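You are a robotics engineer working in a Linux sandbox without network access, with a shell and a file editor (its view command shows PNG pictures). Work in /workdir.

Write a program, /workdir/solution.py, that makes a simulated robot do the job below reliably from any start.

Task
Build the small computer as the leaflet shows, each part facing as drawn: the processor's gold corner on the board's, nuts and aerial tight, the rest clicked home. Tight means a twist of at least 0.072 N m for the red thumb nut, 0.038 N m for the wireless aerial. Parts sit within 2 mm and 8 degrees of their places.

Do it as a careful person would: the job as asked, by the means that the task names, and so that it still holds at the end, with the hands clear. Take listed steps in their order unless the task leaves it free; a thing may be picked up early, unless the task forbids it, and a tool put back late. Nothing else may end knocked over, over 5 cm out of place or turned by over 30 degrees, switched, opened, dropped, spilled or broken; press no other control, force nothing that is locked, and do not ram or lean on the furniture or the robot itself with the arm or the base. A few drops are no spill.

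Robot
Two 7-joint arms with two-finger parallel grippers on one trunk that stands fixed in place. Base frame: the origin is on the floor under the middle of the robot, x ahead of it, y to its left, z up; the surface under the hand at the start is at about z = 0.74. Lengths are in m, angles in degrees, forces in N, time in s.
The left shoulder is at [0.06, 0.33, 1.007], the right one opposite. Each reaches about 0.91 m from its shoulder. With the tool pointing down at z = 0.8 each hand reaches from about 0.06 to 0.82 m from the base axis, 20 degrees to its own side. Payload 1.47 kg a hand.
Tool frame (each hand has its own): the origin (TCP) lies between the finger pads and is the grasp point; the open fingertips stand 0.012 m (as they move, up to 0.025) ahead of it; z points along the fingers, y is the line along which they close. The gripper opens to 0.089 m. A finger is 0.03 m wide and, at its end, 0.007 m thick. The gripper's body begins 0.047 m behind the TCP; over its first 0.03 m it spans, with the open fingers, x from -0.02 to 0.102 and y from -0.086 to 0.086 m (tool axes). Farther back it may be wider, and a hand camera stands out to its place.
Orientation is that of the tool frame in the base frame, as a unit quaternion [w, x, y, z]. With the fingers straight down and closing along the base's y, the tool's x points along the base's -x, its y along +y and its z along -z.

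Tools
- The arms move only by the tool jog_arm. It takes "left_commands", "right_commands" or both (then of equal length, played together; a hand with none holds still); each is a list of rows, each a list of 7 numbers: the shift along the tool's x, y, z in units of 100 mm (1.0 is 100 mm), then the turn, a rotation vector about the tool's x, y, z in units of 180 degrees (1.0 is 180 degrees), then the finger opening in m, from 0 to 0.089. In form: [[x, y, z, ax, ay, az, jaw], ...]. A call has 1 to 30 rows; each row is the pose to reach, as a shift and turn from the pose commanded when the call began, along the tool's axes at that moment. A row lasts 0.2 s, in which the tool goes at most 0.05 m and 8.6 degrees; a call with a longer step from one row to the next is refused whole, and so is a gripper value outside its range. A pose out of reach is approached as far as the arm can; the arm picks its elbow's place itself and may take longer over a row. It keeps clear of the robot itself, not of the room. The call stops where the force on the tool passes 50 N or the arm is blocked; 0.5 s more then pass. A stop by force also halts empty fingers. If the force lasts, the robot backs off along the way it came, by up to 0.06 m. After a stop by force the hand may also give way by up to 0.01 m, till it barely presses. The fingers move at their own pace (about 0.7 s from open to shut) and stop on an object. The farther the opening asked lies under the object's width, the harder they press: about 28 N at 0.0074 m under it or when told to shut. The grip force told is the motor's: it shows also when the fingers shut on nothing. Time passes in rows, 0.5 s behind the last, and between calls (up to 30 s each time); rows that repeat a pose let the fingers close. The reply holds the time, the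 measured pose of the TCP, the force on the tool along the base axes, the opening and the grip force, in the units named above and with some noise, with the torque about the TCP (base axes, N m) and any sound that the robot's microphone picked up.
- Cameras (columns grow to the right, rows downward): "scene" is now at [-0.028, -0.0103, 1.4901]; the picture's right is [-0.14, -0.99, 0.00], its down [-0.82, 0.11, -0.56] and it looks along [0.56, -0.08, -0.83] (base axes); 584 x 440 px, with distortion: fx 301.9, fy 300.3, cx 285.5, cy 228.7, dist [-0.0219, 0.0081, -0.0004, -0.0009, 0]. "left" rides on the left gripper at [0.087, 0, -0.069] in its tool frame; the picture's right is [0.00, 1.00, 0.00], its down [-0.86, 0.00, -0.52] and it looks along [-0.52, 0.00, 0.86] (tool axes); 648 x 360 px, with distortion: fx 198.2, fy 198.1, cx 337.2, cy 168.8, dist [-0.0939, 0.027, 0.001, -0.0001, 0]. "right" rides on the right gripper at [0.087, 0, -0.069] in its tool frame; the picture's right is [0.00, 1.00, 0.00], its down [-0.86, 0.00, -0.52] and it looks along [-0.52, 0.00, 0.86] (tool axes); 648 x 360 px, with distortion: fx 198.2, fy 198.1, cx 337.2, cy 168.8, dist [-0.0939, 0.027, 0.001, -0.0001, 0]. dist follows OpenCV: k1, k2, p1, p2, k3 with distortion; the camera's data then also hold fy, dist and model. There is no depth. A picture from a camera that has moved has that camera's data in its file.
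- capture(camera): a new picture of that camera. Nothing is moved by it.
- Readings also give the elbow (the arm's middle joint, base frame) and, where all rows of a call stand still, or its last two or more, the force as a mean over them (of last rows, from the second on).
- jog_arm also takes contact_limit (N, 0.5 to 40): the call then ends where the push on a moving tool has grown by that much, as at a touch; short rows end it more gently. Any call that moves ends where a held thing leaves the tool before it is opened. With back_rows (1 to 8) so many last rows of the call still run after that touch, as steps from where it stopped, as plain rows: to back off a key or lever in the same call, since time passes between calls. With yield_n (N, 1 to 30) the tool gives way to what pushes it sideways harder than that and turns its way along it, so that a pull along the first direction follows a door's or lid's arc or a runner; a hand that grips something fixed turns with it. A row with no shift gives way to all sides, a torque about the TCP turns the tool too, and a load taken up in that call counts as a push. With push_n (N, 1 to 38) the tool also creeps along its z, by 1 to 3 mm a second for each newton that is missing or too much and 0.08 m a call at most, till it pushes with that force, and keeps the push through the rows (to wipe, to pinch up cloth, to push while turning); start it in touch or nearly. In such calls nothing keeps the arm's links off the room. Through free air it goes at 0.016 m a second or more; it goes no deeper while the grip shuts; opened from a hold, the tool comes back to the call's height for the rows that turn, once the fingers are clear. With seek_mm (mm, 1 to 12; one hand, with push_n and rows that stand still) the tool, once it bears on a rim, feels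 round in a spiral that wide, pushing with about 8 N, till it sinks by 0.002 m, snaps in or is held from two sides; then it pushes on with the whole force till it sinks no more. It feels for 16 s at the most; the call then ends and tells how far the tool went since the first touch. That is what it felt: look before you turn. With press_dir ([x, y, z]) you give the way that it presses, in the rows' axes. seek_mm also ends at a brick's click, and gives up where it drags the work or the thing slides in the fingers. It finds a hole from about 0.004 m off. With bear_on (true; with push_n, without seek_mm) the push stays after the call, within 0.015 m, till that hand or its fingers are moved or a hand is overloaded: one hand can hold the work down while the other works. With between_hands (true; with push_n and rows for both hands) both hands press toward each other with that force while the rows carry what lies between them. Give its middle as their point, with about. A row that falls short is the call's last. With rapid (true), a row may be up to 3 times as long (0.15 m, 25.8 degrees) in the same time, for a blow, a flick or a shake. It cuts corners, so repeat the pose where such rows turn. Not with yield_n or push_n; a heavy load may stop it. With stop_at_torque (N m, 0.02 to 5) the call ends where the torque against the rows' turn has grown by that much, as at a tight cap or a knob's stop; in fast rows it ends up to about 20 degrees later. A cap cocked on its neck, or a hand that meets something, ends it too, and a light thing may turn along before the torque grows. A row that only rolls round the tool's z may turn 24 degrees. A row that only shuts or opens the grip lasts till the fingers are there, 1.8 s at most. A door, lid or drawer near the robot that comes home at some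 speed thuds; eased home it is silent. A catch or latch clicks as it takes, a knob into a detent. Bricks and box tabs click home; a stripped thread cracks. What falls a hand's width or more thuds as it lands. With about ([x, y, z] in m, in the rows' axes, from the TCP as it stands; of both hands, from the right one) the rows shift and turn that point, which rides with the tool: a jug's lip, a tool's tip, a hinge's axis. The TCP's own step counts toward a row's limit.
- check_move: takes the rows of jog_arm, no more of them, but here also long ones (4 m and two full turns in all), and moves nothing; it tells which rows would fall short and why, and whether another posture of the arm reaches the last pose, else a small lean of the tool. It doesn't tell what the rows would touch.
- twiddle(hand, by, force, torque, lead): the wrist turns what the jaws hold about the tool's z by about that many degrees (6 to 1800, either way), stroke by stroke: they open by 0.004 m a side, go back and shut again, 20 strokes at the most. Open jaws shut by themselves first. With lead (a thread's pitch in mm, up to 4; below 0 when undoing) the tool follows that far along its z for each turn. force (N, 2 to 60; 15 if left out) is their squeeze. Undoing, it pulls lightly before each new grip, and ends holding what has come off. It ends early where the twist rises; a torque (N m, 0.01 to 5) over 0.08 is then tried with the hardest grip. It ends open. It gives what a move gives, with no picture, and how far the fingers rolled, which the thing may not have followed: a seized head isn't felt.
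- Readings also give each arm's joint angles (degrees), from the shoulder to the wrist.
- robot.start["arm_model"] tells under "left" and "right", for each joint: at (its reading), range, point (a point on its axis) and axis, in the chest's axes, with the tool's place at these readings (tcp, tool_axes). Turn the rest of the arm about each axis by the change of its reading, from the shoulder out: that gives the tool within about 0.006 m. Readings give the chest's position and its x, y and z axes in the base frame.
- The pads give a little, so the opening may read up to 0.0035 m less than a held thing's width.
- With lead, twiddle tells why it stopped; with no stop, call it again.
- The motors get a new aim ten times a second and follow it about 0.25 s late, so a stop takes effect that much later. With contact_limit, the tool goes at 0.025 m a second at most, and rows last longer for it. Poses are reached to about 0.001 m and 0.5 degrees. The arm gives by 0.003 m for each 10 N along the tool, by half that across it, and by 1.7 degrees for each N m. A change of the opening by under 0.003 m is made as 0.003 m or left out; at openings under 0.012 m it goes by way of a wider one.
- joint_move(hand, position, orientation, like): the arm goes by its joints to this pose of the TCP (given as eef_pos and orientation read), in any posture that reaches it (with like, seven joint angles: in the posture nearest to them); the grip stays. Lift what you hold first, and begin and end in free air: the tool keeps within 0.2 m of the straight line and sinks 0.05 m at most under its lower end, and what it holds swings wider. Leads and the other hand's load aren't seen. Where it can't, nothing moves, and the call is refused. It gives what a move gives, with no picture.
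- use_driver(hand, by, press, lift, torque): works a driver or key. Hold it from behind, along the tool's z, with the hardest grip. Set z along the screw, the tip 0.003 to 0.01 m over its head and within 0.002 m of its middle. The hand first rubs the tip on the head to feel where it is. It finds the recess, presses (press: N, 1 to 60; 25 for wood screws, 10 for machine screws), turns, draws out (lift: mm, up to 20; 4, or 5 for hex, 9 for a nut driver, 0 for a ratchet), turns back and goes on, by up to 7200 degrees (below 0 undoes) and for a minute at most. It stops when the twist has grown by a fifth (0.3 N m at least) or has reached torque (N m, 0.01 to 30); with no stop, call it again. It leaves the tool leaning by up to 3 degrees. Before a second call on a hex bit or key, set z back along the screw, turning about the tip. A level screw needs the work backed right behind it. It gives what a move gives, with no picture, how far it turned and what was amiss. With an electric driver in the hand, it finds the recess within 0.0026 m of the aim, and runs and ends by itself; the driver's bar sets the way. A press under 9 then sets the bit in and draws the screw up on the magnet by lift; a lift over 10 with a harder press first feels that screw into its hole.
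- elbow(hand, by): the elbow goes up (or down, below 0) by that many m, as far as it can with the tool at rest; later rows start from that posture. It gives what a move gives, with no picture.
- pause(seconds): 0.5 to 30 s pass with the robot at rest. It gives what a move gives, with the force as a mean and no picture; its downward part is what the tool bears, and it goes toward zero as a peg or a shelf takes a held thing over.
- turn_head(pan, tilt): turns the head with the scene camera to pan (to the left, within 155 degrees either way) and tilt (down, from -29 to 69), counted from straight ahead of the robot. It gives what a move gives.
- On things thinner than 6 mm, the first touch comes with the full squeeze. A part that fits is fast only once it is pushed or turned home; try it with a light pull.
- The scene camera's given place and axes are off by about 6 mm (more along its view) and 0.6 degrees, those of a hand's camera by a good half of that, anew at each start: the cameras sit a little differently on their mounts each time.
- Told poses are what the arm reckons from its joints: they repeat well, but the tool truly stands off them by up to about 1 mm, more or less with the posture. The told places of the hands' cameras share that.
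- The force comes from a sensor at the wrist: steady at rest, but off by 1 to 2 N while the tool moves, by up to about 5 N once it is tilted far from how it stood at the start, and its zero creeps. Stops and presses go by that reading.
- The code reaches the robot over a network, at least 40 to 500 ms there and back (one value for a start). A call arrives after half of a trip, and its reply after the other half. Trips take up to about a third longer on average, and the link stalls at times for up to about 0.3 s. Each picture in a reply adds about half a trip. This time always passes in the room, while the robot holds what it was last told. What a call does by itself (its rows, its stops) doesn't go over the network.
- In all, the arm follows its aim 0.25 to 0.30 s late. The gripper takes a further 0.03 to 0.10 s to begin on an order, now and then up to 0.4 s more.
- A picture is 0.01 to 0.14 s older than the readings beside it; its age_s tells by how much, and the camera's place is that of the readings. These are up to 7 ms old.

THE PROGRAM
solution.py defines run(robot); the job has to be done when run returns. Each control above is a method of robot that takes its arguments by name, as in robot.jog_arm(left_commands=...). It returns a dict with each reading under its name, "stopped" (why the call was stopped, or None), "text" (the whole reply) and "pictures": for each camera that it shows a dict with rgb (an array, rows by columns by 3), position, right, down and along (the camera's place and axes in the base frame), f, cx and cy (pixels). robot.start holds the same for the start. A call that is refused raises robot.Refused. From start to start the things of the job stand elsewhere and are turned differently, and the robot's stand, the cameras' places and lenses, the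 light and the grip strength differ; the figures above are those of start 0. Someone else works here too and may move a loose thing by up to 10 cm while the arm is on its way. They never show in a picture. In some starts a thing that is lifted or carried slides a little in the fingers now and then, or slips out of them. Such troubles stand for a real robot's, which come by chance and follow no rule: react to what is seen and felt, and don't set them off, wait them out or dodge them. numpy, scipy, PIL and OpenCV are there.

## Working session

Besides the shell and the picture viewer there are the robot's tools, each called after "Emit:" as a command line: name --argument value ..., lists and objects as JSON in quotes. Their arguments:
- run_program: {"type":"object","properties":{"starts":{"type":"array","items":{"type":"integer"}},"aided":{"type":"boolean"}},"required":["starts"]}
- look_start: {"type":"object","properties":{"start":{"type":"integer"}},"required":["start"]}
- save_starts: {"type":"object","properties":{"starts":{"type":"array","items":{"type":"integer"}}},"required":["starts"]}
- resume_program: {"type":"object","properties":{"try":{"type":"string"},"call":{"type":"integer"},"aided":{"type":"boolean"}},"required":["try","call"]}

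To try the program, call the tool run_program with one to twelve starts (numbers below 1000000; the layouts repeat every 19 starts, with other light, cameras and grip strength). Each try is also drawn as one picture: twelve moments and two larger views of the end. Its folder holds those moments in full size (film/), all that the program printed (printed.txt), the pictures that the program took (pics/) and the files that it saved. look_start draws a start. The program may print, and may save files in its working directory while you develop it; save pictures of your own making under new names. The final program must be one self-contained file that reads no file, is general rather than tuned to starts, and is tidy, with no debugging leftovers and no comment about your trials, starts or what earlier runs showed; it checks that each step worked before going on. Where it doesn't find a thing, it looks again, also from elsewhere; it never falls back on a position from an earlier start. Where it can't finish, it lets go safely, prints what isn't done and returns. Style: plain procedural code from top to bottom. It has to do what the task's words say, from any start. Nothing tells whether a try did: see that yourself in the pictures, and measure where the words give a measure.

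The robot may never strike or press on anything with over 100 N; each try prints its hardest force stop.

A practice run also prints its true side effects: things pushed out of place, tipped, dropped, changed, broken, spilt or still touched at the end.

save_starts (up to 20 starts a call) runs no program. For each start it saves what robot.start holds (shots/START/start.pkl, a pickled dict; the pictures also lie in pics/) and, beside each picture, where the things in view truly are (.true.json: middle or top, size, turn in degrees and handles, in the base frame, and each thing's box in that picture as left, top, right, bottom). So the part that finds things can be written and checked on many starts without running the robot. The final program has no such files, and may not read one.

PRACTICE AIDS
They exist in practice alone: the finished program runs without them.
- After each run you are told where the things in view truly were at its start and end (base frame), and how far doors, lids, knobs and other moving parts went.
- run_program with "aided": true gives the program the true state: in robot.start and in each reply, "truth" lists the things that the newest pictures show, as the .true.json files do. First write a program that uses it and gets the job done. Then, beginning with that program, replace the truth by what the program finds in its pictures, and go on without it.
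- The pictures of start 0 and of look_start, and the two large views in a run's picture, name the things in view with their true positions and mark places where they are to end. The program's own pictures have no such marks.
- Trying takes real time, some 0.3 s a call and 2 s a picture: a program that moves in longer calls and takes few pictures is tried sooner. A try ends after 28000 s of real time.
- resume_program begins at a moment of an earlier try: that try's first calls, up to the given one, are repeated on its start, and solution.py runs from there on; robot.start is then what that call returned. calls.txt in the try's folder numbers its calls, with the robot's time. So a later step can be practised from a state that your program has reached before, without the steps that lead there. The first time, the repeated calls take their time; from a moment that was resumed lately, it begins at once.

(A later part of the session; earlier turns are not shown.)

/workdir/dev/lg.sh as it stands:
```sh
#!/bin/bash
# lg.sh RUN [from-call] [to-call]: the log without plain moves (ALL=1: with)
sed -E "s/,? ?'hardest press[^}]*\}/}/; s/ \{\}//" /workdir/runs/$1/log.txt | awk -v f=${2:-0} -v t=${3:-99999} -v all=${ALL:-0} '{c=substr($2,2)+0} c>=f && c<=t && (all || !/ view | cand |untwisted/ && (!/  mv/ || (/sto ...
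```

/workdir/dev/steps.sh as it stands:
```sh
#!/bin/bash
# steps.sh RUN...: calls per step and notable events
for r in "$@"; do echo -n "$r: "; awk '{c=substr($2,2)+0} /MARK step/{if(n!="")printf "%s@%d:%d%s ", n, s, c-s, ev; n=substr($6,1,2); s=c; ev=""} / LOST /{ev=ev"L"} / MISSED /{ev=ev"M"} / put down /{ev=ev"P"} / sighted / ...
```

Emit:
run_program --starts '[52,67,68,69,70,71,72,73,74,75,76,77]'

```text
start 52: the program ran to its end; ended at 1663 s after 633 calls; force stops 0; side effects: none; picture: runs/036_start52/film.png
truly, at the start (base frame, m): open computer frame middle [0.42, -0.029, 0.757], turned -91.0 degrees; blue mainboard middle [0.482, 0.23, 0.781], turned -90.0 degrees; new processor middle [0.322, -0.205, 0.756], turned -90.0 degrees; black spacer middle [0.595, 0.067, 0.747], turned 9.0 degrees; black spacer middle [0.246, 0.052, 0.747], turned 68.0 degrees; black spacer middle [0.337, 0.226, 0.747], turned 36.0 degrees; black spacer middle [0.339, 0.148, 0.747], turned -85.0 degrees; red thumb nut middle [0.263, -0.064, 0.746], turned -26.0 degrees; red thumb nut middle [0.325, 0.179, 0.746], turned 81.0 degrees; red thumb nut middle [0.528, 0.133, 0.746], turned 124.0 degrees; red thumb nut middle [0.304, 0.121, 0.746], turned 89.0 degrees; short memory module middle [0.413, -0.235, 0.761], turned -90.0 degrees; short memory module middle [0.459, -0.235, 0.761], turned -90.0 degrees; finned heat sink middle [0.29, -0.296, 0.757], turned -93.0 degrees; small cooling fan middle [0.348, -0.469, 0.747], turned -60.0 degrees; yellow power module middle [0.525, -0.215, 0.764], turned -90.0 degrees
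truly, at the end (base frame, m): open computer frame middle [0.418, -0.029, 0.757], turned -90.0 degrees; blue mainboard middle [0.417, -0.009, 0.782], turned -90.0 degrees; black spacer middle [0.495, -0.086, 0.759], turned 19.0 degrees; red thumb nut middle [0.341, -0.086, 0.774], turned 71.0 degrees; red thumb nut middle [0.495, -0.086, 0.774], turned 134.0 degrees; red thumb nut middle [0.495, 0.068, 0.774], turned -121.0 degrees; red thumb nut middle [0.341, 0.068, 0.774], turned 166.0 degrees; short memory module middle [0.377, -0.009, 0.785], turned -90.0 degrees; short memory module middle [0.353, -0.009, 0.785], turned -90.0 degrees; finned heat sink middle [0.431, -0.009, 0.794], turned -90.0 degrees; small cooling fan middle [0.431, -0.009, 0.814], turned -90.0 degrees; yellow power module middle [0.417, -0.073, 0.79], turned -90.0 degrees; red graphics card middle [0.421, 0.05, 0.805], turned -90.0 degrees; slim system drive middle [0.377, -0.131, 0.805], turned -90.0 degrees; wireless aerial middle [0.487, -0.133, 0.816], turned 32.0 degrees
The computer is built.

start 67: the program ran to its end; ended at 1790 s after 661 calls; force stops 0; side effects: none; picture: runs/036_start67/film.png
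truly, at the start (base frame, m): open computer frame middle [0.477, -0.023, 0.757], turned -91.0 degrees; blue mainboard middle [0.532, 0.23, 0.781], turned -90.0 degrees; new processor middle [0.372, -0.205, 0.756], turned -90.0 degrees; black spacer middle [0.532, 0.328, 0.747], turned -156.0 degrees; black spacer middle [0.505, 0.371, 0.747], turned 61.0 degrees; black spacer middle [0.393, 0.374, 0.747], turned 153.0 degrees; black spacer middle [0.626, 0.045, 0.747], turned 92.0 degrees; red thumb nut middle [0.346, -0.012, 0.746], turned -31.0 degrees; red thumb nut middle [0.68, 0.236, 0.746], turned -144.0 degrees; red thumb nut middle [0.338, 0.183, 0.746], turned -110.0 degrees; red thumb nut middle [0.323, 0.069, 0.746], turned -121.0 degrees; short memory module middle [0.463, -0.235, 0.761], turned -90.0 degrees; short memory module middle [0.509, -0.235, 0.761], turned -90.0 degrees; finned heat sink middle [0.364, -0.28, 0.757], turned 7.0 degrees; small cooling fan middle [0.346, -0.414, 0.747], turned -17.0 degrees; yellow power module middle [0.575, -0.215, 0.764], turned -90.0 degrees
truly, at the end (base frame, m): open computer frame middle [0.476, -0.022, 0.757], turned -92.0 degrees; blue mainboard middle [0.476, -0.003, 0.782], turned -92.0 degrees; red thumb nut middle [0.397, -0.077, 0.774], turned -163.0 degrees; red thumb nut middle [0.402, 0.077, 0.774], turned -99.0 degrees; red thumb nut middle [0.551, -0.082, 0.774], turned -84.0 degrees; red thumb nut middle [0.555, 0.072, 0.774], turned -3.0 degrees; short memory module middle [0.436, -0.002, 0.785], turned -92.0 degrees; short memory module middle [0.412, -0.001, 0.785], turned -92.0 degrees; finned heat sink middle [0.49, -0.003, 0.794], turned -92.0 degrees; small cooling fan middle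 [0.49, -0.003, 0.814], turned -92.0 degrees; yellow power module middle [0.475, -0.067, 0.789], turned -92.0 degrees; red graphics card middle [0.482, 0.056, 0.805], turned -92.0 degrees; slim system drive middle [0.433, -0.123, 0.805], turned -92.0 degrees; wireless aerial middle [0.543, -0.128, 0.816], turned 30.0 degrees
The computer is built.

start 68: the program ran to its end; ended at 1843 s after 639 calls; force stops 0; side effects: none; picture: runs/036_start68/film.png
truly, at the start (base frame, m): open computer frame middle [0.379, -0.045, 0.757], turned -172.0 degrees; blue mainboard middle [0.432, 0.23, 0.781], turned -90.0 degrees; new processor middle [0.272, -0.205, 0.756], turned -90.0 degrees; black spacer middle [0.241, 0.17, 0.747], turned -30.0 degrees; black spacer middle [0.317, 0.231, 0.747], turned -77.0 degrees; black spacer middle [0.261, 0.248, 0.747], turned -98.0 degrees; black spacer middle [0.302, 0.339, 0.747], turned -101.0 degrees; red thumb nut middle [0.303, 0.128, 0.746], turned -156.0 degrees; red thumb nut middle [0.354, 0.391, 0.746], turned 121.0 degrees; red thumb nut middle [0.435, 0.115, 0.746], turned 172.0 degrees; red thumb nut middle [0.223, 0.123, 0.746], turned -111.0 degrees; short memory module middle [0.363, -0.235, 0.761], turned -90.0 degrees; short memory module middle [0.409, -0.235, 0.761], turned -90.0 degrees; finned heat sink middle [0.28, -0.311, 0.757], turned 4.0 degrees; small cooling fan middle [0.338, -0.473, 0.747], turned -44.0 degrees; yellow power module middle [0.475, -0.215, 0.764], turned -90.0 degrees
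truly, at the end (base frame, m): open computer frame middle [0.378, -0.042, 0.757], turned -173.0 degrees; blue mainboard middle [0.398, -0.04, 0.782], turned -173.0 degrees; black spacer middle [0.483, -0.107, 0.759], turned -105.0 degrees; black spacer middle [0.331, -0.126, 0.759], turned -151.0 degrees; red thumb nut middle [0.312, 0.027, 0.774], turned -89.0 degrees; red thumb nut middle [0.465, 0.046, 0.774], turned 153.0 degrees; red thumb nut middle [0.484, -0.107, 0.774], turned -123.0 degrees; red thumb nut middle [0.331, -0.126, 0.774], turned -51.0 degrees; short memory module middle [0.393, 0.0, 0.785], turned -173.0 degrees; short memory module middle [0.39, 0.024, 0.785], turned -173.0 degrees; finned heat sink middle [0.4, -0.054, 0.794], turned 7.0 degrees; small cooling fan middle [0.4, -0.054, 0.814], turned -173.0 degrees; yellow power module middle [0.334, -0.048, 0.79], turned -173.0 degrees; red graphics card middle [0.457, -0.036, 0.805], turned -173.0 degrees; slim system drive middle [0.272, -0.015, 0.805], turned -173.0 degrees; wireless aerial middle [0.284, -0.124, 0.816], turned -12.0 degrees
The computer is built.

start 69: the program ran to its end; ended at 1818 s after 645 calls; force stops 0; side effects: none; picture: runs/036_start69/film.png
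truly, at the start (base frame, m): open computer frame middle [0.431, -0.013, 0.757], turned -83.0 degrees; blue mainboard middle [0.482, 0.23, 0.781], turned -90.0 degrees; new processor middle [0.322, -0.205, 0.756], turned -90.0 degrees; black spacer middle [0.286, -0.081, 0.747], turned 102.0 degrees; black spacer middle [0.595, 0.05, 0.747], turned 0.0 degrees; black spacer middle [0.28, 0.104, 0.747], turned 169.0 degrees; black spacer middle [0.266, 0.324, 0.747], turned 8.0 degrees; red thumb nut middle [0.593, 0.255, 0.746], turned -162.0 degrees; red thumb nut middle [0.423, 0.352, 0.746], turned -167.0 degrees; red thumb nut middle [0.265, 0.176, 0.746], turned -45.0 degrees; red thumb nut middle [0.293, 0.264, 0.746], turned -20.0 degrees; short memory module middle [0.413, -0.235, 0.761], turned -90.0 degrees; short memory module middle [0.459, -0.235, 0.761], turned -90.0 degrees; finned heat sink middle [0.361, -0.452, 0.757], turned 95.0 degrees; small cooling fan middle [0.283, -0.427, 0.747], turned 68.0 degrees; yellow power module middle [0.525, -0.215, 0.764], turned -90.0 degrees
truly, at the end (base frame, m): open computer frame middle [0.43, -0.013, 0.757], turned -84.0 degrees; blue mainboard middle [0.428, 0.006, 0.782], turned -84.0 degrees; red thumb nut middle [0.496, 0.091, 0.774], turned -108.0 degrees; red thumb nut middle [0.36, -0.079, 0.774], turned -156.0 degrees; red thumb nut middle [0.513, -0.062, 0.774], turned -1.0 degrees; red thumb nut middle [0.343, 0.074, 0.774], turned 23.0 degrees; short memory module middle [0.388, 0.002, 0.785], turned -84.0 degrees; short memory module middle [0.364, -0.001, 0.785], turned -84.0 degrees; finned heat sink middle [0.442, 0.008, 0.794], turned 96.0 degrees; small cooling fan middle [0.442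, 0.008, 0.814], turned -84.0 degrees; yellow power module middle [0.435, -0.057, 0.789], turned -84.0 degrees; red graphics card middle [0.425, 0.065, 0.805], turned -84.0 degrees; slim system drive middle [0.402, -0.119, 0.805], turned -84.0 degrees; wireless aerial middle [0.511, -0.109, 0.816], turned -52.0 degrees
The computer is built.

start 70: the program ran to its end; ended at 2107 s after 1150 calls; force stops 0; side effects: wj pc spacer1 on the floor; picture: runs/036_start70/film.png
truly, at the start (base frame, m): open computer frame middle [0.504, 0.023, 0.757], turned 28.0 degrees; blue mainboard middle [0.532, 0.28, 0.781], turned -90.0 degrees; new processor middle [0.372, -0.155, 0.756], turned -90.0 degrees; black spacer middle [0.311, 0.305, 0.747], turned 50.0 degrees; black spacer middle [0.313, 0.144, 0.747], turned -157.0 degrees; black spacer middle [0.399, 0.286, 0.747], turned -44.0 degrees; black spacer middle [0.318, 0.216, 0.747], turned 152.0 degrees; red thumb nut middle [0.322, 0.253, 0.746], turned -103.0 degrees; red thumb nut middle [0.384, 0.344, 0.746], turned 178.0 degrees; red thumb nut middle [0.361, 0.248, 0.746], turned 60.0 degrees; red thumb nut middle [0.414, 0.2, 0.746], turned -14.0 degrees; short memory module middle [0.463, -0.185, 0.761], turned -90.0 degrees; short memory module middle [0.509, -0.185, 0.761], turned -90.0 degrees; finned heat sink middle [0.361, -0.275, 0.757], turned -41.0 degrees; small cooling fan middle [0.512, -0.423, 0.747], turned 50.0 degrees; yellow power module middle [0.575, -0.165, 0.764], turned -90.0 degrees
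truly, at the end (base frame, m): open computer frame middle [0.504, 0.023, 0.757], turned 28.0 degrees; blue mainboard middle [0.513, 0.481, 0.756], turned 0.0 degrees; new processor middle [0.372, -0.155, 0.756], turned -90.0 degrees; black spacer middle [0.311, 0.305, 0.747], turned 50.0 degrees; black spacer middle [0.399, 0.286, 0.747], turned -44.0 degrees; black spacer middle [0.318, 0.216, 0.747], turned 152.0 degrees; red thumb nut middle [0.322, 0.253, 0.746], turned -103.0 degrees; red thumb nut middle [0.384, 0.344, 0.746], turned 178.0 degrees; red thumb nut middle [0.361, 0.248, 0.746], turned 60.0 degrees; red thumb nut middle [0.414, 0.2, 0.746], turned -14.0 degrees; short memory module middle [0.463, -0.185, 0.761], turned -90.0 degrees; short memory module middle [0.509, -0.185, 0.761], turned -90.0 degrees; finned heat sink middle [0.361, -0.275, 0.757], turned -41.0 degrees; small cooling fan middle [0.512, -0.423, 0.747], turned 50.0 degrees; yellow power module middle [0.575, -0.165, 0.764], turned -90.0 degrees; red graphics card middle [0.598, -0.292, 0.751], turned -131.0 degrees
Not done: spacer, spacer, spacer, spacer, board, nut, nut, nut, nut, processor, heat sink, fan, memory, memory, graphics card, power module, aerial, drive

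start 71: the program ran to its end; ended at 1733 s after 605 calls; force stops 0; side effects: none; picture: runs/036_start71/film.png
truly, at the start (base frame, m): open computer frame middle [0.42, -0.029, 0.757], turned -90.0 degrees; blue mainboard middle [0.482, 0.23, 0.781], turned -90.0 degrees; new processor middle [0.322, -0.205, 0.756], turned -90.0 degrees; black spacer middle [0.595, 0.068, 0.747], turned 9.0 degrees; black spacer middle [0.246, 0.053, 0.747], turned 68.0 degrees; black spacer middle [0.337, 0.226, 0.747], turned 36.0 degrees; black spacer middle [0.339, 0.148, 0.747], turned -85.0 degrees; red thumb nut middle [0.263, -0.064, 0.746], turned -26.0 degrees; red thumb nut middle [0.325, 0.179, 0.746], turned 81.0 degrees; red thumb nut middle [0.528, 0.133, 0.746], turned 124.0 degrees; red thumb nut middle [0.304, 0.121, 0.746], turned 89.0 degrees; short memory module middle [0.413, -0.235, 0.761], turned -90.0 degrees; short memory module middle [0.459, -0.235, 0.761], turned -90.0 degrees; finned heat sink middle [0.29, -0.296, 0.757], turned -93.0 degrees; small cooling fan middle [0.348, -0.469, 0.747], turned -60.0 degrees; yellow power module middle [0.525, -0.215, 0.764], turned -90.0 degrees
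truly, at the end (base frame, m): open computer frame middle [0.42, -0.03, 0.757], turned -91.0 degrees; blue mainboard middle [0.42, -0.011, 0.782], turned -91.0 degrees; black spacer middle [0.499, 0.065, 0.759], turned 78.0 degrees; black spacer middle [0.495, -0.089, 0.759], turned 22.0 degrees; black spacer middle [0.345, 0.068, 0.759], turned 65.0 degrees; red thumb nut middle [0.496, -0.089, 0.774], turned 40.0 degrees; red thumb nut middle [0.342, -0.086, 0.774], turned 119.0 degrees; red thumb nut middle [0.499, 0.065, 0.774], turned -168.0 degrees; red thumb nut middle [0.345, 0.068, 0.774], turned -173.0 degrees; short memory module middle [0.38, -0.01, 0.785], turned -91.0 degrees; short memory module middle [0.356, -0.01, 0.785], turned -91.0 degrees; finned heat sink middle [0.434, -0.011, 0.794], turned -91.0 degrees; small cooling fan middle [0.434, -0.011, 0.814], turned -91.0 degrees; yellow power module middle [0.419, -0.075, 0.79], turned -91.0 degrees; red graphics card middle [0.425, 0.048, 0.805], turned -91.0 degrees; slim system drive middle [0.378, -0.132, 0.805], turned -91.0 degrees
The computer is built.

start 72: the program ran to its end; ended at 1663 s after 623 calls; force stops 0; side effects: none; picture: runs/036_start72/film.png
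truly, at the start (base frame, m): open computer frame middle [0.344, 0.015, 0.757], turned -179.0 degrees; blue mainboard middle [0.432, 0.23, 0.781], turned -90.0 degrees; new processor middle [0.272, -0.205, 0.756], turned -90.0 degrees; black spacer middle [0.58, 0.097, 0.747], turned 35.0 degrees; black spacer middle [0.315, 0.268, 0.747], turned -117.0 degrees; black spacer middle [0.27, 0.199, 0.747], turned -169.0 degrees; black spacer middle [0.237, 0.32, 0.747], turned -130.0 degrees; red thumb nut middle [0.523, -0.008, 0.746], turned -57.0 degrees; red thumb nut middle [0.309, 0.417, 0.746], turned 92.0 degrees; red thumb nut middle [0.237, 0.244, 0.746], turned 94.0 degrees; red thumb nut middle [0.259, 0.388, 0.746], turned -91.0 degrees; short memory module middle [0.363, -0.235, 0.761], turned -90.0 degrees; short memory module middle [0.409, -0.235, 0.761], turned -90.0 degrees; finned heat sink middle [0.532, -0.108, 0.757], turned -74.0 degrees; small cooling fan middle [0.259, -0.493, 0.747], turned -51.0 degrees; yellow power module middle [0.475, -0.215, 0.764], turned -90.0 degrees
truly, at the end (base frame, m): open computer frame middle [0.344, 0.016, 0.757], turned -179.0 degrees; blue mainboard middle [0.364, 0.016, 0.782], turned -179.0 degrees; black spacer middle [0.443, -0.059, 0.759], turned 76.0 degrees; black spacer middle [0.289, -0.063, 0.759], turned 132.0 degrees; red thumb nut middle [0.285, 0.091, 0.774], turned 51.0 degrees; red thumb nut middle [0.289, -0.063, 0.774], turned 81.0 degrees; red thumb nut middle [0.439, 0.095, 0.774], turned 145.0 degrees; red thumb nut middle [0.443, -0.059, 0.774], turned -67.0 degrees; short memory module middle [0.363, 0.056, 0.785], turned -179.0 degrees; short memory module middle [0.362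, 0.08, 0.785], turned -179.0 degrees; finned heat sink middle [0.364, 0.002, 0.794], turned 2.0 degrees; small cooling fan middle [0.364, 0.002, 0.814], turned -178.0 degrees; yellow power module middle [0.3, 0.015, 0.79], turned -179.0 degrees; red graphics card middle [0.423, 0.014, 0.805], turned -179.0 degrees; slim system drive middle [0.241, 0.053, 0.805], turned -179.0 degrees; wireless aerial middle [0.242, -0.057, 0.816], turned 23.0 degrees
The computer is built.

start 73: the program ran to its end; ended at 1868 s after 711 calls; force stops 0; side effects: none; picture: runs/036_start73/film.png
truly, at the start (base frame, m): open computer frame middle [0.489, -0.002, 0.757], turned -172.0 degrees; blue mainboard middle [0.482, 0.28, 0.781], turned -90.0 degrees; new processor middle [0.322, -0.155, 0.756], turned -90.0 degrees; black spacer middle [0.301, 0.053, 0.747], turned -167.0 degrees; black spacer middle [0.288, -0.092, 0.747], turned 49.0 degrees; black spacer middle [0.621, 0.181, 0.747], turned 139.0 degrees; black spacer middle [0.375, 0.427, 0.747], turned -105.0 degrees; red thumb nut middle [0.317, 0.244, 0.746], turned 31.0 degrees; red thumb nut middle [0.361, 0.235, 0.746], turned -114.0 degrees; red thumb nut middle [0.446, 0.159, 0.746], turned 136.0 degrees; red thumb nut middle [0.254, 0.132, 0.746], turned -91.0 degrees; short memory module middle [0.413, -0.185, 0.761], turned -90.0 degrees; short memory module middle [0.459, -0.185, 0.761], turned -90.0 degrees; finned heat sink middle [0.36, -0.233, 0.757], turned 82.0 degrees; small cooling fan middle [0.365, -0.358, 0.747], turned -170.0 degrees; yellow power module middle [0.525, -0.165, 0.764], turned -90.0 degrees
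truly, at the end (base frame, m): open computer frame middle [0.49, -0.004, 0.757], turned -171.0 degrees; blue mainboard middle [0.51, 0.0, 0.782], turned -171.0 degrees; black spacer middle [0.598, -0.065, 0.759], turned 121.0 degrees; black spacer middle [0.446, -0.088, 0.759], turned 166.0 degrees; red thumb nut middle [0.597, -0.065, 0.774], turned 30.0 degrees; red thumb nut middle [0.445, -0.088, 0.774], turned -87.0 degrees; red thumb nut middle [0.422, 0.064, 0.774], turned -173.0 degrees; red thumb nut middle [0.574, 0.087, 0.774], turned 47.0 degrees; short memory module middle [0.504, 0.039, 0.785], turned -171.0 degrees; short memory module middle [0.5, 0.063, 0.785], turned -171.0 degrees; finned heat sink middle [0.512, -0.014, 0.794], turned -171.0 degrees; small cooling fan middle [0.512, -0.014, 0.814], turned -171.0 degrees; yellow power module middle [0.447, -0.01, 0.79], turned -171.0 degrees; red graphics card middle [0.569, 0.005, 0.805], turned -171.0 degrees; slim system drive middle [0.383, 0.021, 0.805], turned -171.0 degrees; wireless aerial middle [0.398, -0.088, 0.816], turned -5.0 degrees
The computer is built.

start 74: the program ran to its end; ended at 1623 s after 607 calls; force stops 0; side effects: none; picture: runs/036_start74/film.png
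truly, at the start (base frame, m): open computer frame middle [0.407, 0.004, 0.757], turned -4.0 degrees; blue mainboard middle [0.432, 0.23, 0.781], turned -90.0 degrees; new processor middle [0.272, -0.205, 0.756], turned -90.0 degrees; black spacer middle [0.235, 0.071, 0.747], turned 45.0 degrees; black spacer middle [0.243, 0.119, 0.747], turned 74.0 degrees; black spacer middle [0.296, 0.397, 0.747], turned 136.0 degrees; black spacer middle [0.223, 0.208, 0.747], turned -117.0 degrees; red thumb nut middle [0.238, 0.0, 0.746], turned -146.0 degrees; red thumb nut middle [0.274, 0.176, 0.746], turned 84.0 degrees; red thumb nut middle [0.285, 0.337, 0.746], turned -88.0 degrees; red thumb nut middle [0.338, 0.35, 0.746], turned 67.0 degrees; short memory module middle [0.363, -0.235, 0.761], turned -90.0 degrees; short memory module middle [0.409, -0.235, 0.761], turned -90.0 degrees; finned heat sink middle [0.266, -0.386, 0.757], turned 58.0 degrees; small cooling fan middle [0.394, -0.474, 0.747], turned 91.0 degrees; yellow power module middle [0.475, -0.215, 0.764], turned -90.0 degrees
truly, at the end (base frame, m): open computer frame middle [0.406, 0.006, 0.757], turned -5.0 degrees; blue mainboard middle [0.386, 0.008, 0.782], turned -5.0 degrees; black spacer middle [0.303, -0.063, 0.759], turned 11.0 degrees; black spacer middle [0.457, -0.074, 0.759], turned 137.0 degrees; red thumb nut middle [0.315, 0.091, 0.774], turned -18.0 degrees; red thumb nut middle [0.469, 0.078, 0.774], turned 156.0 degrees; red thumb nut middle [0.303, -0.063, 0.774], turned -67.0 degrees; red thumb nut middle [0.457, -0.075, 0.774], turned -134.0 degrees; short memory module middle [0.383, -0.032, 0.785], turned -5.0 degrees; short memory module middle [0.381, -0.056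, 0.785], turned -5.0 degrees; finned heat sink middle [0.387, 0.022, 0.794], turned 175.0 degrees; small cooling fan middle [0.387, 0.022, 0.814], turned -5.0 degrees; yellow power module middle [0.45, 0.002, 0.79], turned -5.0 degrees; red graphics card middle [0.328, 0.016, 0.805], turned -5.0 degrees; slim system drive middle [0.504, -0.042, 0.805], turned -5.0 degrees; wireless aerial middle [0.515, 0.068, 0.816], turned 21.0 degrees
The computer is built.

start 75: the program ran to its end; ended at 1664 s after 569 calls; force stops 0; side effects: none; picture: runs/036_start75/film.png
truly, at the start (base frame, m): open computer frame middle [0.38, -0.006, 0.757], turned -85.0 degrees; blue mainboard middle [0.432, 0.23, 0.781], turned -90.0 degrees; new processor middle [0.272, -0.205, 0.756], turned -90.0 degrees; black spacer middle [0.226, 0.062, 0.747], turned 146.0 degrees; black spacer middle [0.24, 0.197, 0.747], turned 158.0 degrees; black spacer middle [0.531, 0.109, 0.747], turned 97.0 degrees; black spacer middle [0.589, 0.069, 0.747], turned 77.0 degrees; red thumb nut middle [0.395, 0.389, 0.746], turned 139.0 degrees; red thumb nut middle [0.585, 0.244, 0.746], turned 22.0 degrees; red thumb nut middle [0.205, 0.188, 0.746], turned -62.0 degrees; red thumb nut middle [0.231, 0.279, 0.746], turned 17.0 degrees; short memory module middle [0.363, -0.235, 0.761], turned -90.0 degrees; short memory module middle [0.409, -0.235, 0.761], turned -90.0 degrees; finned heat sink middle [0.381, -0.505, 0.757], turned 141.0 degrees; small cooling fan middle [0.247, -0.414, 0.747], turned -63.0 degrees; yellow power module middle [0.475, -0.215, 0.764], turned -90.0 degrees
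truly, at the end (base frame, m): open computer frame middle [0.377, -0.006, 0.757], turned -85.0 degrees; blue mainboard middle [0.376, 0.014, 0.782], turned -86.0 degrees; black spacer middle [0.459, -0.057, 0.759], turned 91.0 degrees; red thumb nut middle [0.305, -0.069, 0.774], turned 116.0 degrees; red thumb nut middle [0.293, 0.084, 0.774], turned 64.0 degrees; red thumb nut middle [0.446, 0.097, 0.774], turned -21.0 degrees; red thumb nut middle [0.459, -0.057, 0.774], turned 41.0 degrees; short memory module middle [0.336, 0.011, 0.785], turned -86.0 degrees; short memory module middle [0.312, 0.009, 0.785], turned -86.0 degrees; finned heat sink middle [0.39, 0.015, 0.794], turned -85.0 degrees; small cooling fan middle [0.39, 0.015, 0.814], turned -85.0 degrees; yellow power module middle [0.381, -0.05, 0.79], turned -85.0 degrees; red graphics card middle [0.375, 0.073, 0.805], turned -86.0 degrees; slim system drive middle [0.346, -0.111, 0.805], turned -85.0 degrees; wireless aerial middle [0.455, -0.104, 0.816], turned -98.0 degrees
The computer is built.

start 76: the program ran to its end; ended at 1769 s after 614 calls; force stops 0; side effects: none; picture: runs/036_start76/film.png
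truly, at the start (base frame, m): open computer frame middle [0.423, -0.074, 0.757], turned -99.0 degrees; blue mainboard middle [0.532, 0.18, 0.781], turned -90.0 degrees; new processor middle [0.372, -0.255, 0.756], turned -90.0 degrees; black spacer middle [0.381, 0.104, 0.747], turned 161.0 degrees; black spacer middle [0.689, 0.048, 0.747], turned 163.0 degrees; black spacer middle [0.479, 0.293, 0.747], turned -15.0 degrees; black spacer middle [0.366, 0.357, 0.747], turned 0.0 degrees; red thumb nut middle [0.348, 0.253, 0.746], turned -136.0 degrees; red thumb nut middle [0.522, 0.294, 0.746], turned -5.0 degrees; red thumb nut middle [0.601, 0.029, 0.746], turned -34.0 degrees; red thumb nut middle [0.42, 0.339, 0.746], turned -136.0 degrees; short memory module middle [0.463, -0.285, 0.761], turned -90.0 degrees; short memory module middle [0.509, -0.285, 0.761], turned -90.0 degrees; finned heat sink middle [0.391, -0.359, 0.757], turned -157.0 degrees; small cooling fan middle [0.373, -0.505, 0.747], turned -104.0 degrees; yellow power module middle [0.575, -0.265, 0.764], turned -90.0 degrees
truly, at the end (base frame, m): open computer frame middle [0.421, -0.073, 0.757], turned -99.0 degrees; blue mainboard middle [0.424, -0.053, 0.782], turned -98.0 degrees; black spacer middle [0.489, -0.141, 0.759], turned -39.0 degrees; red thumb nut middle [0.512, 0.012, 0.774], turned -37.0 degrees; red thumb nut middle [0.337, -0.118, 0.774], turned 65.0 degrees; red thumb nut middle [0.36, 0.035, 0.774], turned 35.0 degrees; red thumb nut middle [0.489, -0.141, 0.774], turned -110.0 degrees; short memory module middle [0.385, -0.048, 0.785], turned -98.0 degrees; short memory module middle [0.361, -0.044, 0.785], turned -98.0 degrees; finned heat sink middle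 [0.438, -0.055, 0.794], turned -98.0 degrees; small cooling fan middle [0.438, -0.055, 0.814], turned -98.0 degrees; yellow power module middle [0.415, -0.117, 0.79], turned -99.0 degrees; red graphics card middle [0.436, 0.004, 0.805], turned -99.0 degrees; slim system drive middle [0.366, -0.168, 0.805], turned -99.0 degrees; wireless aerial middle [0.475, -0.186, 0.816], turned 23.0 degrees
The computer is built.

start 77: the program ran to its end; ended at 1758 s after 675 calls; force stops 0; side effects: none; picture: runs/036_start77/film.png
truly, at the start (base frame, m): open computer frame middle [0.422, 0.055, 0.757], turned -8.0 degrees; blue mainboard middle [0.432, 0.33, 0.781], turned -90.0 degrees; new processor middle [0.272, -0.105, 0.756], turned -90.0 degrees; black spacer middle [0.482, 0.201, 0.747], turned 69.0 degrees; black spacer middle [0.266, 0.198, 0.747], turned 71.0 degrees; black spacer middle [0.31, 0.472, 0.747], turned -108.0 degrees; black spacer middle [0.309, 0.237, 0.747], turned -13.0 degrees; red thumb nut middle [0.229, 0.134, 0.746], turned -45.0 degrees; red thumb nut middle [0.202, 0.013, 0.746], turned -127.0 degrees; red thumb nut middle [0.243, 0.326, 0.746], turned -36.0 degrees; red thumb nut middle [0.211, 0.4, 0.746], turned 8.0 degrees; short memory module middle [0.363, -0.135, 0.761], turned -90.0 degrees; short memory module middle [0.409, -0.135, 0.761], turned -90.0 degrees; finned heat sink middle [0.45, -0.404, 0.757], turned 113.0 degrees; small cooling fan middle [0.28, -0.387, 0.747], turned -3.0 degrees; yellow power module middle [0.475, -0.115, 0.764], turned -90.0 degrees
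truly, at the end (base frame, m): open computer frame middle [0.421, 0.055, 0.757], turned -8.0 degrees; blue mainboard middle [0.402, 0.058, 0.782], turned -8.0 degrees; black spacer middle [0.314, -0.008, 0.759], turned -36.0 degrees; black spacer middle [0.467, -0.03, 0.759], turned -177.0 degrees; red thumb nut middle [0.314, -0.008, 0.774], turned 30.0 degrees; red thumb nut middle [0.489, 0.123, 0.774], turned -16.0 degrees; red thumb nut middle [0.336, 0.145, 0.774], turned 38.0 degrees; red thumb nut middle [0.467, -0.03, 0.774], turned 20.0 degrees; short memory module middle [0.397, 0.018, 0.785], turned -8.0 degrees; short memory module middle [0.393, -0.006, 0.785], turned -8.0 degrees; finned heat sink middle [0.404, 0.072, 0.794], turned 172.0 degrees; small cooling fan middle [0.404, 0.072, 0.814], turned -8.0 degrees; yellow power module middle [0.466, 0.049, 0.79], turned -8.0 degrees; red graphics card middle [0.344, 0.07, 0.805], turned -8.0 degrees; slim system drive middle [0.517, 0.001, 0.805], turned -8.0 degrees; wireless aerial middle [0.534, 0.109, 0.816], turned 33.0 degrees
The computer is built.
```

```bash
cd /workdir; dev/steps.sh 036_start{52,67,68,69,71,72,73,74,75,76,77} | sed -E 's/ [a-z]{2}@[0-9]+:[0-9]+(Hif)?( |$)/ /g; s/ [a-z]{2}@[0-9]+:[0-9]+(Hif)?( |$)/ /g' | cut -c1-300; ALL=1 W=150 dev/lg.sh 036_start70 80 140 | grep -A14 "closed spacer" | head -16;  W=130 dev/lg.sh 036_start70 95 200 | grep -v elbow | head -20
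```

```text
036_start52: sp@99:74ssssf nu@236:25 pr@353:24 he@377:39fp gr@495:62Hif 
036_start67: sp@82:64ssssf bo@210:22 nu@316:34 he@372:63fifp gr@517:63Hif 
036_start68: sp@136:27 nu@243:33 fa@365:71sssf po@550:28 
036_start69: sp@79:67sssf bo@207:22 nu@229:55Ls pr@378:24 me@479:25 dr@619:26
036_start71: sp@130:26fff nu@229:31 he@316:47fif gr@442:61Hif dr@554:51fif
036_start72: sp@156:19 nu@258:33 he@349:46fif gr@477:59Hif 
036_start73: sp@137:26 nu@240:34 nu@274:99Ps he@397:50fif fa@447:70cPsf po@631:27 
036_start74: sp@147:17 nu@253:29 he@329:52fif gr@462:58Hif 
036_start75: sp@139:17 nu@232:35 fa@343:35 po@487:27 
036_start76: sp@137:17 nu@228:28 he@306:92ssfifp gr@477:59Hif 
036_start77: sp@83:60sssf bo@200:26 nu@253:62Ps he@407:30 gr@523:66Hif 
c90 closed spacer 1 13.0 13 [0.0 0.2 -0.1 0.0 -0.2 -0.1] [0.1 0.2 -0.4]
c91 mv l [312.2 144.4 797.] err [-0.6 -0.3 -0.3 0.0 0.1 0.1] F [0.0 0.3 -0.1] w 13.0 
c92 mv l [312.1 144.6 827.] err [0.5 -0.1 -0.2 0.2 -0.1 0.0] F [0.2 0.4 -0.1] w 13.0 
c93 mv l [383.1 26.9 827.] err [0.5 -0.1 0.5 -0.2 -0.0 -0.1] F [-0.0 0.2 -0.1] w 0.0 {stopped: in row 7 (left hand): the held thing left the tool}
c94 mv l [383.2 26.8 826.9] err [0.3 -0.0 0.3 -0.2 -0.0 -0.0] F [-0.1 0.1 -0.1] w 0.0 {heard: thud}
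c94 LOST spacer 1
c95 mv l [383.3 26.6 826.9] err [0.1 -0.0 0.6 -0.1 -0. -0.0] F [0.1 0.3 0.] w 88.9 
c96 mv l [383.4 26.5 827.] err [0. 0.0 0.1 -0.1 -0. 0.2] F [0.1 -0.2 0.2] w 88.9 
c97 mv l [383.4 26.5 827.] err [-0.1 0.1 0. -0.1 -0. 0.1] F [0.1 -0.1 0.3] w 88.9 {contact_limit: 8} 
c98 view 19 left
c99 mv l [383.4 26.5 811.8] err [0.6 -0.5 -0.1 -0.0 0.0 0.2] F [0.1 0. 0.] w 88.9 
c100 mv l [383.4 26.5 799.] err [-0.3 0.0 0. -0.0 0.0 0.2] F [0.1 0.3 0.] w 88.9 {contact_limit: 8} 
c101 view 20 left
c102 mv l [383.4 26.6 811.8] err [0.5 -0.4 -0.2 -0.0 0.0 0.1] F [0.3 0.4 0.1] w 88.9 
c103 mv l [383.5 26.5 815.9] err [0.2 0.6 -0.0 0.0 0.2 -0.3] F [-0.0 0.0 0.1] w 88.9 
c110 sighted spacer 1 25 0.6 [411.8 23.1 845.2] tilt 98
c110 sighted spacer 1 50 0.6 [411.6 23.0 845.1] tilt 98
c110 sighted spacer 1 100 0.9 [477.7 135.7 801.5] tilt 67
c122 sighted spacer 1 130 0.5 [253.5 28.7 824.8] tilt 103
c122 sighted spacer 1 250 2.2 [509.2 201.4 747.7] tilt 87
c144 sighted spacer 1 25 1.5 [548.3 201.5 745.9] tilt 1
c144 sighted spacer 1 50 1.6 [577.7 195.2 746.7] tilt 91
c144 sighted spacer 1 100 1.5 [579.4 275.4 780.3] tilt 20
c158 sighted spacer 1 25 1.6 [564.6 203.5 747.5] tilt 90
c158 sighted spacer 1 50 1.9 [535.1 203.1 747.0] tilt 87
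c158 sighted spacer 1 100 0.1 [604.2 283.1 747.] tilt 0
c195 sighted spacer 1 650 1.7 [547.8 200.2 746.9] tilt 90
c195 sighted spacer 1 650 -0.2 [588.9 -219.2 746.9] tilt 91
c195 sighted spacer 1 650 1.6 [534.1 199.7 747.0] tilt 89
```

```bash
cd /workdir && for f in runs/0{30,35,36}*/log.txt; do awk -v f=${f:5:11} '/MARK step/{on=/step 10 /} on && / plan /{sub(/.*heat sink/,"");p=$0; s=""} on && / fit /{sub(/.*heat sink/,"");t=$0} on && / inspected /{sub(/.*inspected/,"");s=$0} on && / fed /{sub(/.*fed/,""); print f " | " p " | " t " | " $0 " | " s}' $f; done | sed -E 's/\[ */[/g; s/ +/ /g; s/(\.[0-9])[0-9]+/\1/g; s/-?0\.0? /0 /g' | awk -F'[][]' '{split($1,a," "); split($2,y," "); split($4,g," "); print substr(a[1],10), substr(a[3],1,1), y[1], g[3] " | " $6 "| " $8 "| " $12 "| " $14}' | awk '{n[$1]++; l[NR]=$0; k[NR]=$1} END{for(i=1;i<=NR;i++) if(n[k[i]]>1 || i%3==0) print l[i]}'; grep -n -A22 "^def clearance" src/a_geometry.py | cut -d- -f2-; grep -n -A8 '"heat sink": \[' src/b_models.py | head -9
```

```text
40 r -258.9 36.6 | 0.1 1.2 -0.4 0 0 0.0| -0.6 0 -6.5 -0.3 0.1 -0.1 | 0 0 -0.0| 
40 r -258.9 36.6 | 0.1 1.2 -0.4 0 0 0.0| 0 0 -1.2 0 0.2 0.1| 0 -0.1 -0.0| 1.7 0 4.5 0 -1.7 0.0
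42 r -246.0 36.6 | -0.6 1.6 -0.1 0 0 0.0| 0.3 1.2 -7.5 0 0 0.1 | 0 0 0.0| 
42 r -246.0 36.6 | -0.6 1.6 -0.1 0 0 0.0| 0.2 0.3 -0.9 0.2 0 0.0| 0 0 -0.0| 1.6 0 0 0 0 -0.0
43 r -231.3 36.6 | -2.5 0.7 -0.5 0 0 0.1| -0.3 0.7 -16.5 0 -0.1 0.1| 0 0 -0.0| 
43 r -231.3 36.6 | -2.5 0.7 -0.5 0 0 0.1| 0 0.2 -1.0 0 0.1 -0.4| 0 0 -0.0| 0.7 0 12.9 0 -1.3 0.0
44 r -183.2 36.6 | 0 1.8 -0.3 0 0 0.7| 0 0.1 -7.2 -0.1 0 -0.3| -0.1 0 -0.0| 
44 r -179.7 36.6 | -0.9 0.1 -0.2 0 0 -0.0| -0.5 -0.1 -1.2 0 -0.2 0.0| 0 0 0 | 
47 l 57.2 36.6 | 2.6 1.1 -0.2 0 0 -0.2| -0.1 0 -4.5 0 0 -0.0| 0 0 -0.0| 
50 r -173.8 36.6 | -0.4 -0.9 0.2 0 0 -0.5| 0.2 0 -4.1 0.1 0 0.1| 0 0.2 0 | 
54 r -187.8 36.6 | -1.3 -0.1 -0.3 0 0 0.2 | -0.8 0.3 -0.6 0 0 -0.1 | 0 0 0.0| 
64 r -209.7 31.6 | -0.1 -0.5 -0.2 0 0 0.2 | 0.5 0 -2.7 0 0.2 -0.1| 0 0.1 0.0| 
67 r -83.2 36.6 | 0 -1.7 -0.1 0 0 -0.0| 0.4 -0.2 -7.2 0 -0.2 0.2| 0 0 0.0| 
67 r -83.2 36.6 | 0 -1.7 -0.1 0 0 -0.0| 0 -0.3 -1.3 0 0 -0.1| 0 0.1 -0.0| 1.1 0 -0.2 0 0.2 0.0
71 r -183.4 36.6 | -1.0 -0.4 -0.3 0 0 0.6| 0.3 0.1 -7.2 -0.1 -0.1 -0.0| 0.2 0 -0.0| 
71 r -183.4 36.6 | -1.0 -0.4 -0.3 0 0 0.6| 0.2 -0.6 -0.9 -0.2 0 0.0| 0.1 0.1 0 | 1.4 0 0 0 0.1 -0.0
72 r -163.9 36.6 | -1.2 -0.6 -0.2 0 0 -0.2| 0.3 0.5 -7.3 0 0.1 -0.2| 0 0 0.0| 
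72 r -163.9 36.6 | -1.2 -0.6 -0.2 0 0 -0.2| 0.1 0.5 -1.2 0 0 0.0| 0 0 -0.0| 2.2 0 -0.4 0 0 0.0
73 r -188.2 36.6 | -1.2 -0.2 -0.3 0 0 -0.2| 0 0.9 -8.7 0.5 -0.1 -0.0| 0.3 0 -0.0| 
73 r -188.2 36.6 | -1.2 -0.2 -0.3 0 0 -0.2| 0.1 -0.1 -1.0 0.3 0 0.1| 0.2 0.1 -0.0| 1.4 0 1.0 0 0.4 0 
74 r -211.3 36.6 | -1.6 -0.6 -0.5 0 0 0.1| -1.2 0.2 -8.8 0 0 -0.0| 0.1 0.1 0.0| 
74 r -211.3 36.6 | -1.6 -0.6 -0.5 0 0 0.1| -0.3 0.1 -1.1 -0.1 0.3 -0.2| 0.1 0 0 | 2.1 0 6.7 0 -2.2 0.0
76 r -243.5 36.6 | -1.9 0.2 -0.3 0 0 0.8| 0.5 0 -7.6 -0.1 0 0.1| -0.1 0 0.0| 
76 r -243.5 36.6 | -1.9 0.2 -0.3 0 0 0.8| -0.2 0.4 -1.3 0 0 -0.1| 0.1 0.1 -0.0| 1.1 0 -0.1 0 0.1 -0.0
167:def clearance(shape, pose, others):
    """The smallest gap between a shape and other shapes at their poses; below zero where they overlap."""
    return min([np.maximum(separations(shape, other, inverse(pose) @ at),
                           separations(other, shape, inverse(at) @ pose).T).min() for other, at in others], default=99)


def tip_depth(opening):
    """How far the fingertips stand ahead of the TCP; they swing on 55 mm links."""
    return np.sqrt(55.0 ** 2 - min(opening / 2 - 9.0, 45) ** 2) - 30.3


@functools.lru_cache(maxsize=64)
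def gripper_shape(opening):
    tip, half = tip_depth(opening), opening / 2
    solids = [box(-22, 22, -45, 45, -80, -45), box(-38, 38, -52, 52, -220, -80)]
    for side in (-1, 1):
        solids += [block(0, side * (half + 3.7), 15, 3.7, tip - 40, tip),
                   block(0, side * (half + 7), 8.5, 7, tip - 40, tip - 10.5),
                   block(0, side * (half + 10), 17, 10, tip - 60, tip - 36),
                   block(0, side * (half + 16), 12, 12, tip - 70, tip - 42),
                   block(0, side * (half + 26), 10, 16, -100, tip - 56)]
    return solids
36:    "heat sink": [block(0, 0, 26.8, 27, 2.2, 29.3, "any"), block(0, 0, 26.8, 27, 29.3, 29.5, "metal"),
37-                  *[faint(block(0, y, 26.5, 0.1, 2.5, 29, "metal")) for y in (-27, 27)],
38-                  block(0, 0, 27, 27, 2, 2.2, "white"), block(0, 0, 15, 15, 0, 2, "gold"),
39-                  *[block(x, 0, 7.5, 7, 2, 5, "white") for x in (-34.5, 34.5)],
40-                  *[block(x, 0, 2.3, 2.3, 1.9, 5.1, "hole") for x in (-35, 35)],
41-                  *[block(x, y, 3.7, 3.7, 29.5, 29.7) for x, y in square(20)],
42-                  *[faint(rod(x, y, 1.7, 29.7, 34.5)) for x, y in square(20)]],
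43-    "fan": [plate(25, 25, 4.9, 0, 14.6), faint(rod(0, 0, 17, 14.6, 14.65, "blue")), rod(0, 0, 6, 14.65, 14.7, "white"),
44-            faint(rod(0, 0, 17, -0.05, 0, "blue")), faint(block(0, 0, 17, 2, -0.1, 0)), faint(block(0, 0, 2, 17, -0.1, 0))],
```

```bash
cd /workdir && grep -a -B1 "fit heat sink\|sighted heat sink" runs/036_start76/log.txt | grep -v cand | tail -8 | cut -c1-160; grep -a -B1 "fit heat sink" runs/036_start72/log.txt | tail -2 | cut -c1-160; grep -a "closed heat sink" -B1 runs/036_start7[26]/log.txt | cut -c1-170; cat src/c_fit.py | sed -n '/^def match_edges/,/^def camera_error/p'
```

```text
1142.9 c312 fit heat sink [-5.5   6.33  0.02 -0.    0.   -2.21] edges 0.20 colours 0.16
--
1166.0 c326 sighted heat sink 25 2.20 [ 334.72 -328.98  757.54] tilt 2
--
1191.7 c340 sighted heat sink 25 2.43 [ 334.96 -329.09  758.06] tilt 1
--
1200.6 c344 view 58 right
1200.6 c344 fit heat sink [-1.96  0.27 -0.31  0.01  0.01  0.87] edges 0.60 colours 0.72
1139.5 c355 view 49 right
1139.5 c355 fit heat sink [-1.25 -0.64 -0.25 -0.    0.01 -0.29] edges 0.69 colours 0.54
runs/036_start72/log.txt-1144.0 c357   mv r [ 529.9 -107.   776. ] err [-0.24  0.05 -0.37  0.05 -0.07 -0.13] F [ 0.22  0.69 -0.2 ] w 54.0  
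runs/036_start72/log.txt:1144.0 c357 closed heat sink 54.0 54 [ 0.49 -0.01  0.24  0.09  0.12  0.19] [ 0.22  0.69 -0.2 ]
--
runs/036_start76/log.txt-1206.1 c346   mv r [ 333.  -328.7  776.3] err [-0.14 -0.19 -0.48 -0.04  0.04 -0.08] F [-0.01  0.67 -1.4 ] w 54.0  
runs/036_start76/log.txt:1206.1 c346 closed heat sink 54.0 54 [ 0.34  0.06  0.14  0.19 -0.14  0.12] [-0.01  0.67 -1.4 ]
def match_edges(view, shape, pose, reach, others=()):
    """The outline, with the offset in pixels from each point to the picture's edge nearby."""
    line = outline(view, shape, pose, others)
    if not len(line["points"]):
        return dict(line, offset=np.zeros(0), trust=np.zeros(0))
    steps = np.arange(-2 * reach - 0.5, 2 * reach + 0.6, 0.5)
    trials = line["pixels"][:, None] + steps[:, None] * line["normal"][:, None]
    strength, sensible = edge_strength(view, line, trials, (-1.5, 0, 1.5))
    before, here, after = strength[:, :-2], strength[:, 1:-1], strength[:, 2:]
    peak = (here > before) & (here >= after) & sensible[:, 1:-1]
    merit = peak * here * np.exp(-0.5 * (steps[1:-1] / reach) ** 2)
    best = np.arange(len(merit)), merit.argmax(1)
    bend = np.maximum(2 * here[best] - before[best] - after[best], 1e-6)
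    line["offset"] = steps[1:-1][best[1]] + np.clip(0.25 * (after[best] - before[best]) / bend, -0.25, 0.25)
    line["trust"] = peak[best] * np.clip((here[best] - view["grain"]) / 6, 0, 1)
    return line


def misses(line, lens, to_camera):
    moved = project(lens, apply(to_camera, line["points"])) - line["pixels"]
    return (moved * line["normal"]).sum(1) - line["offset"]


def least_misses(errors, weight, values, leeway, scale):
    """Robust Gauss-Newton steps; each value is drawn toward zero by its leeway."""
    present = errors(values)
    slope = np.stack([(errors(values + 0.01 * step) - present) / 0.01 for step in np.eye(len(values))], 1)
    pull, change = 1 / np.square(leeway), np.zeros(len(values))
    for _ in range(6):
        firm = weight / (1 + ((present + slope @ change) / scale) ** 2)
        change = -np.linalg.solve((slope.T * firm) @ slope + np.diag(pull), (slope.T * firm) @ present + pull * values)
    return values + change


def support(lines):
    """The share of the outlines that lies on edges of the pictures."""
    found = sum((line["weight"] * line["trust"] * (abs(line["offset"]) < 0.8)).sum() for line in lines)
    return found / (sum(line["weight"].sum() for line in lines) + 2)


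def refine(shape, pose, views, leeway, others=(), reach=2.5):
    """The pose near the given one whose outlines fit the views best, and its support.

    The leeway tells how far it may stray along and about each of its own axes.
    """
    six = np.zeros(6)
    for width in (reach, reach, 0.5 * reach + 0.5, 1.0, 1.0):
        lines = [match_edges(view, shape, pose @ from_six(six), width, others) for view in views]
        starts = [inverse(view["pose"]) @ pose for view in views]

        def errors(values):
            return np.concatenate([misses(line, view["lens"], start @ from_six(values))
                                   for line, view, start in zip(lines, views, starts)])
        weight = np.concatenate([line["weight"] * line["trust"] for line in lines])
        six = least_misses(errors, weight, six, leeway, 0.4 * width)
    return pose @ from_six(six), support(lines)


def search(shape, poses, views, offsets, others=()):
    """Among the poses, each moved by each of the offsets, the one with most edges under its outlines; short offsets win ties."""
    best, best_score = poses[0], -1.0
    for pose in poses:
        score, total = np.zeros(len(offsets)), 2.0
        for view in views:
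            line = outline(view, shape, pose, others)
            line = {key: value[::1 + len(value) // 250] for key, value in line.items()}
            if len(line["points"]):
                points = apply(pose, line["points"])[:, None] + offsets
                pixels = pixels_of(view, points)
                strength, sensible = edge_strength(view, line, pixels, (0,))
                score += line["weight"] @ (sensible * strength / (strength + 10))
                total += line["weight"].sum()
        score *= (1 - 0.004 * length(offsets)) / total
        if score.max() > best_score:
            best, best_score = shift(*offsets[score.argmax()]) @ pose, score.max()
    return best


def lattice(step, *spans):
    """Offsets on a grid that reaches each span either way."""
    return np.array(list(itertools.product(*[step * np.arange(-(span // step), span // step + 1) for span in spans])))


def make_view(shot, camera):
    """A hand camera's picture in balanced colours, with its true pose and that of the tool that carries it."""
    picture = shot["picture"]
    image = np.float32(picture["rgb"] * camera["gains"])
    smooth = cv2.GaussianBlur(image, (0, 0), 0.6)
    slopes = [cv2.Scharr(smooth, -1, 1, 0, scale=1 / 32), cv2.Scharr(smooth, -1, 0, 1, scale=1 / 32)]
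    return dict(shot, image=image, slopes=slopes, grain=1.5 * np.median(length(slopes[0][::4, ::4])),
                pose=shot["told"] @ camera["error"], tool=shot["told"] @ inverse(camera["mount"]),
                lens=np.r_[picture["f"], picture["fy"], picture["cx"] - 0.5, picture["cy"] - 0.5, picture["dist"][:4]])


def camera_error(shape, pose, views):
```

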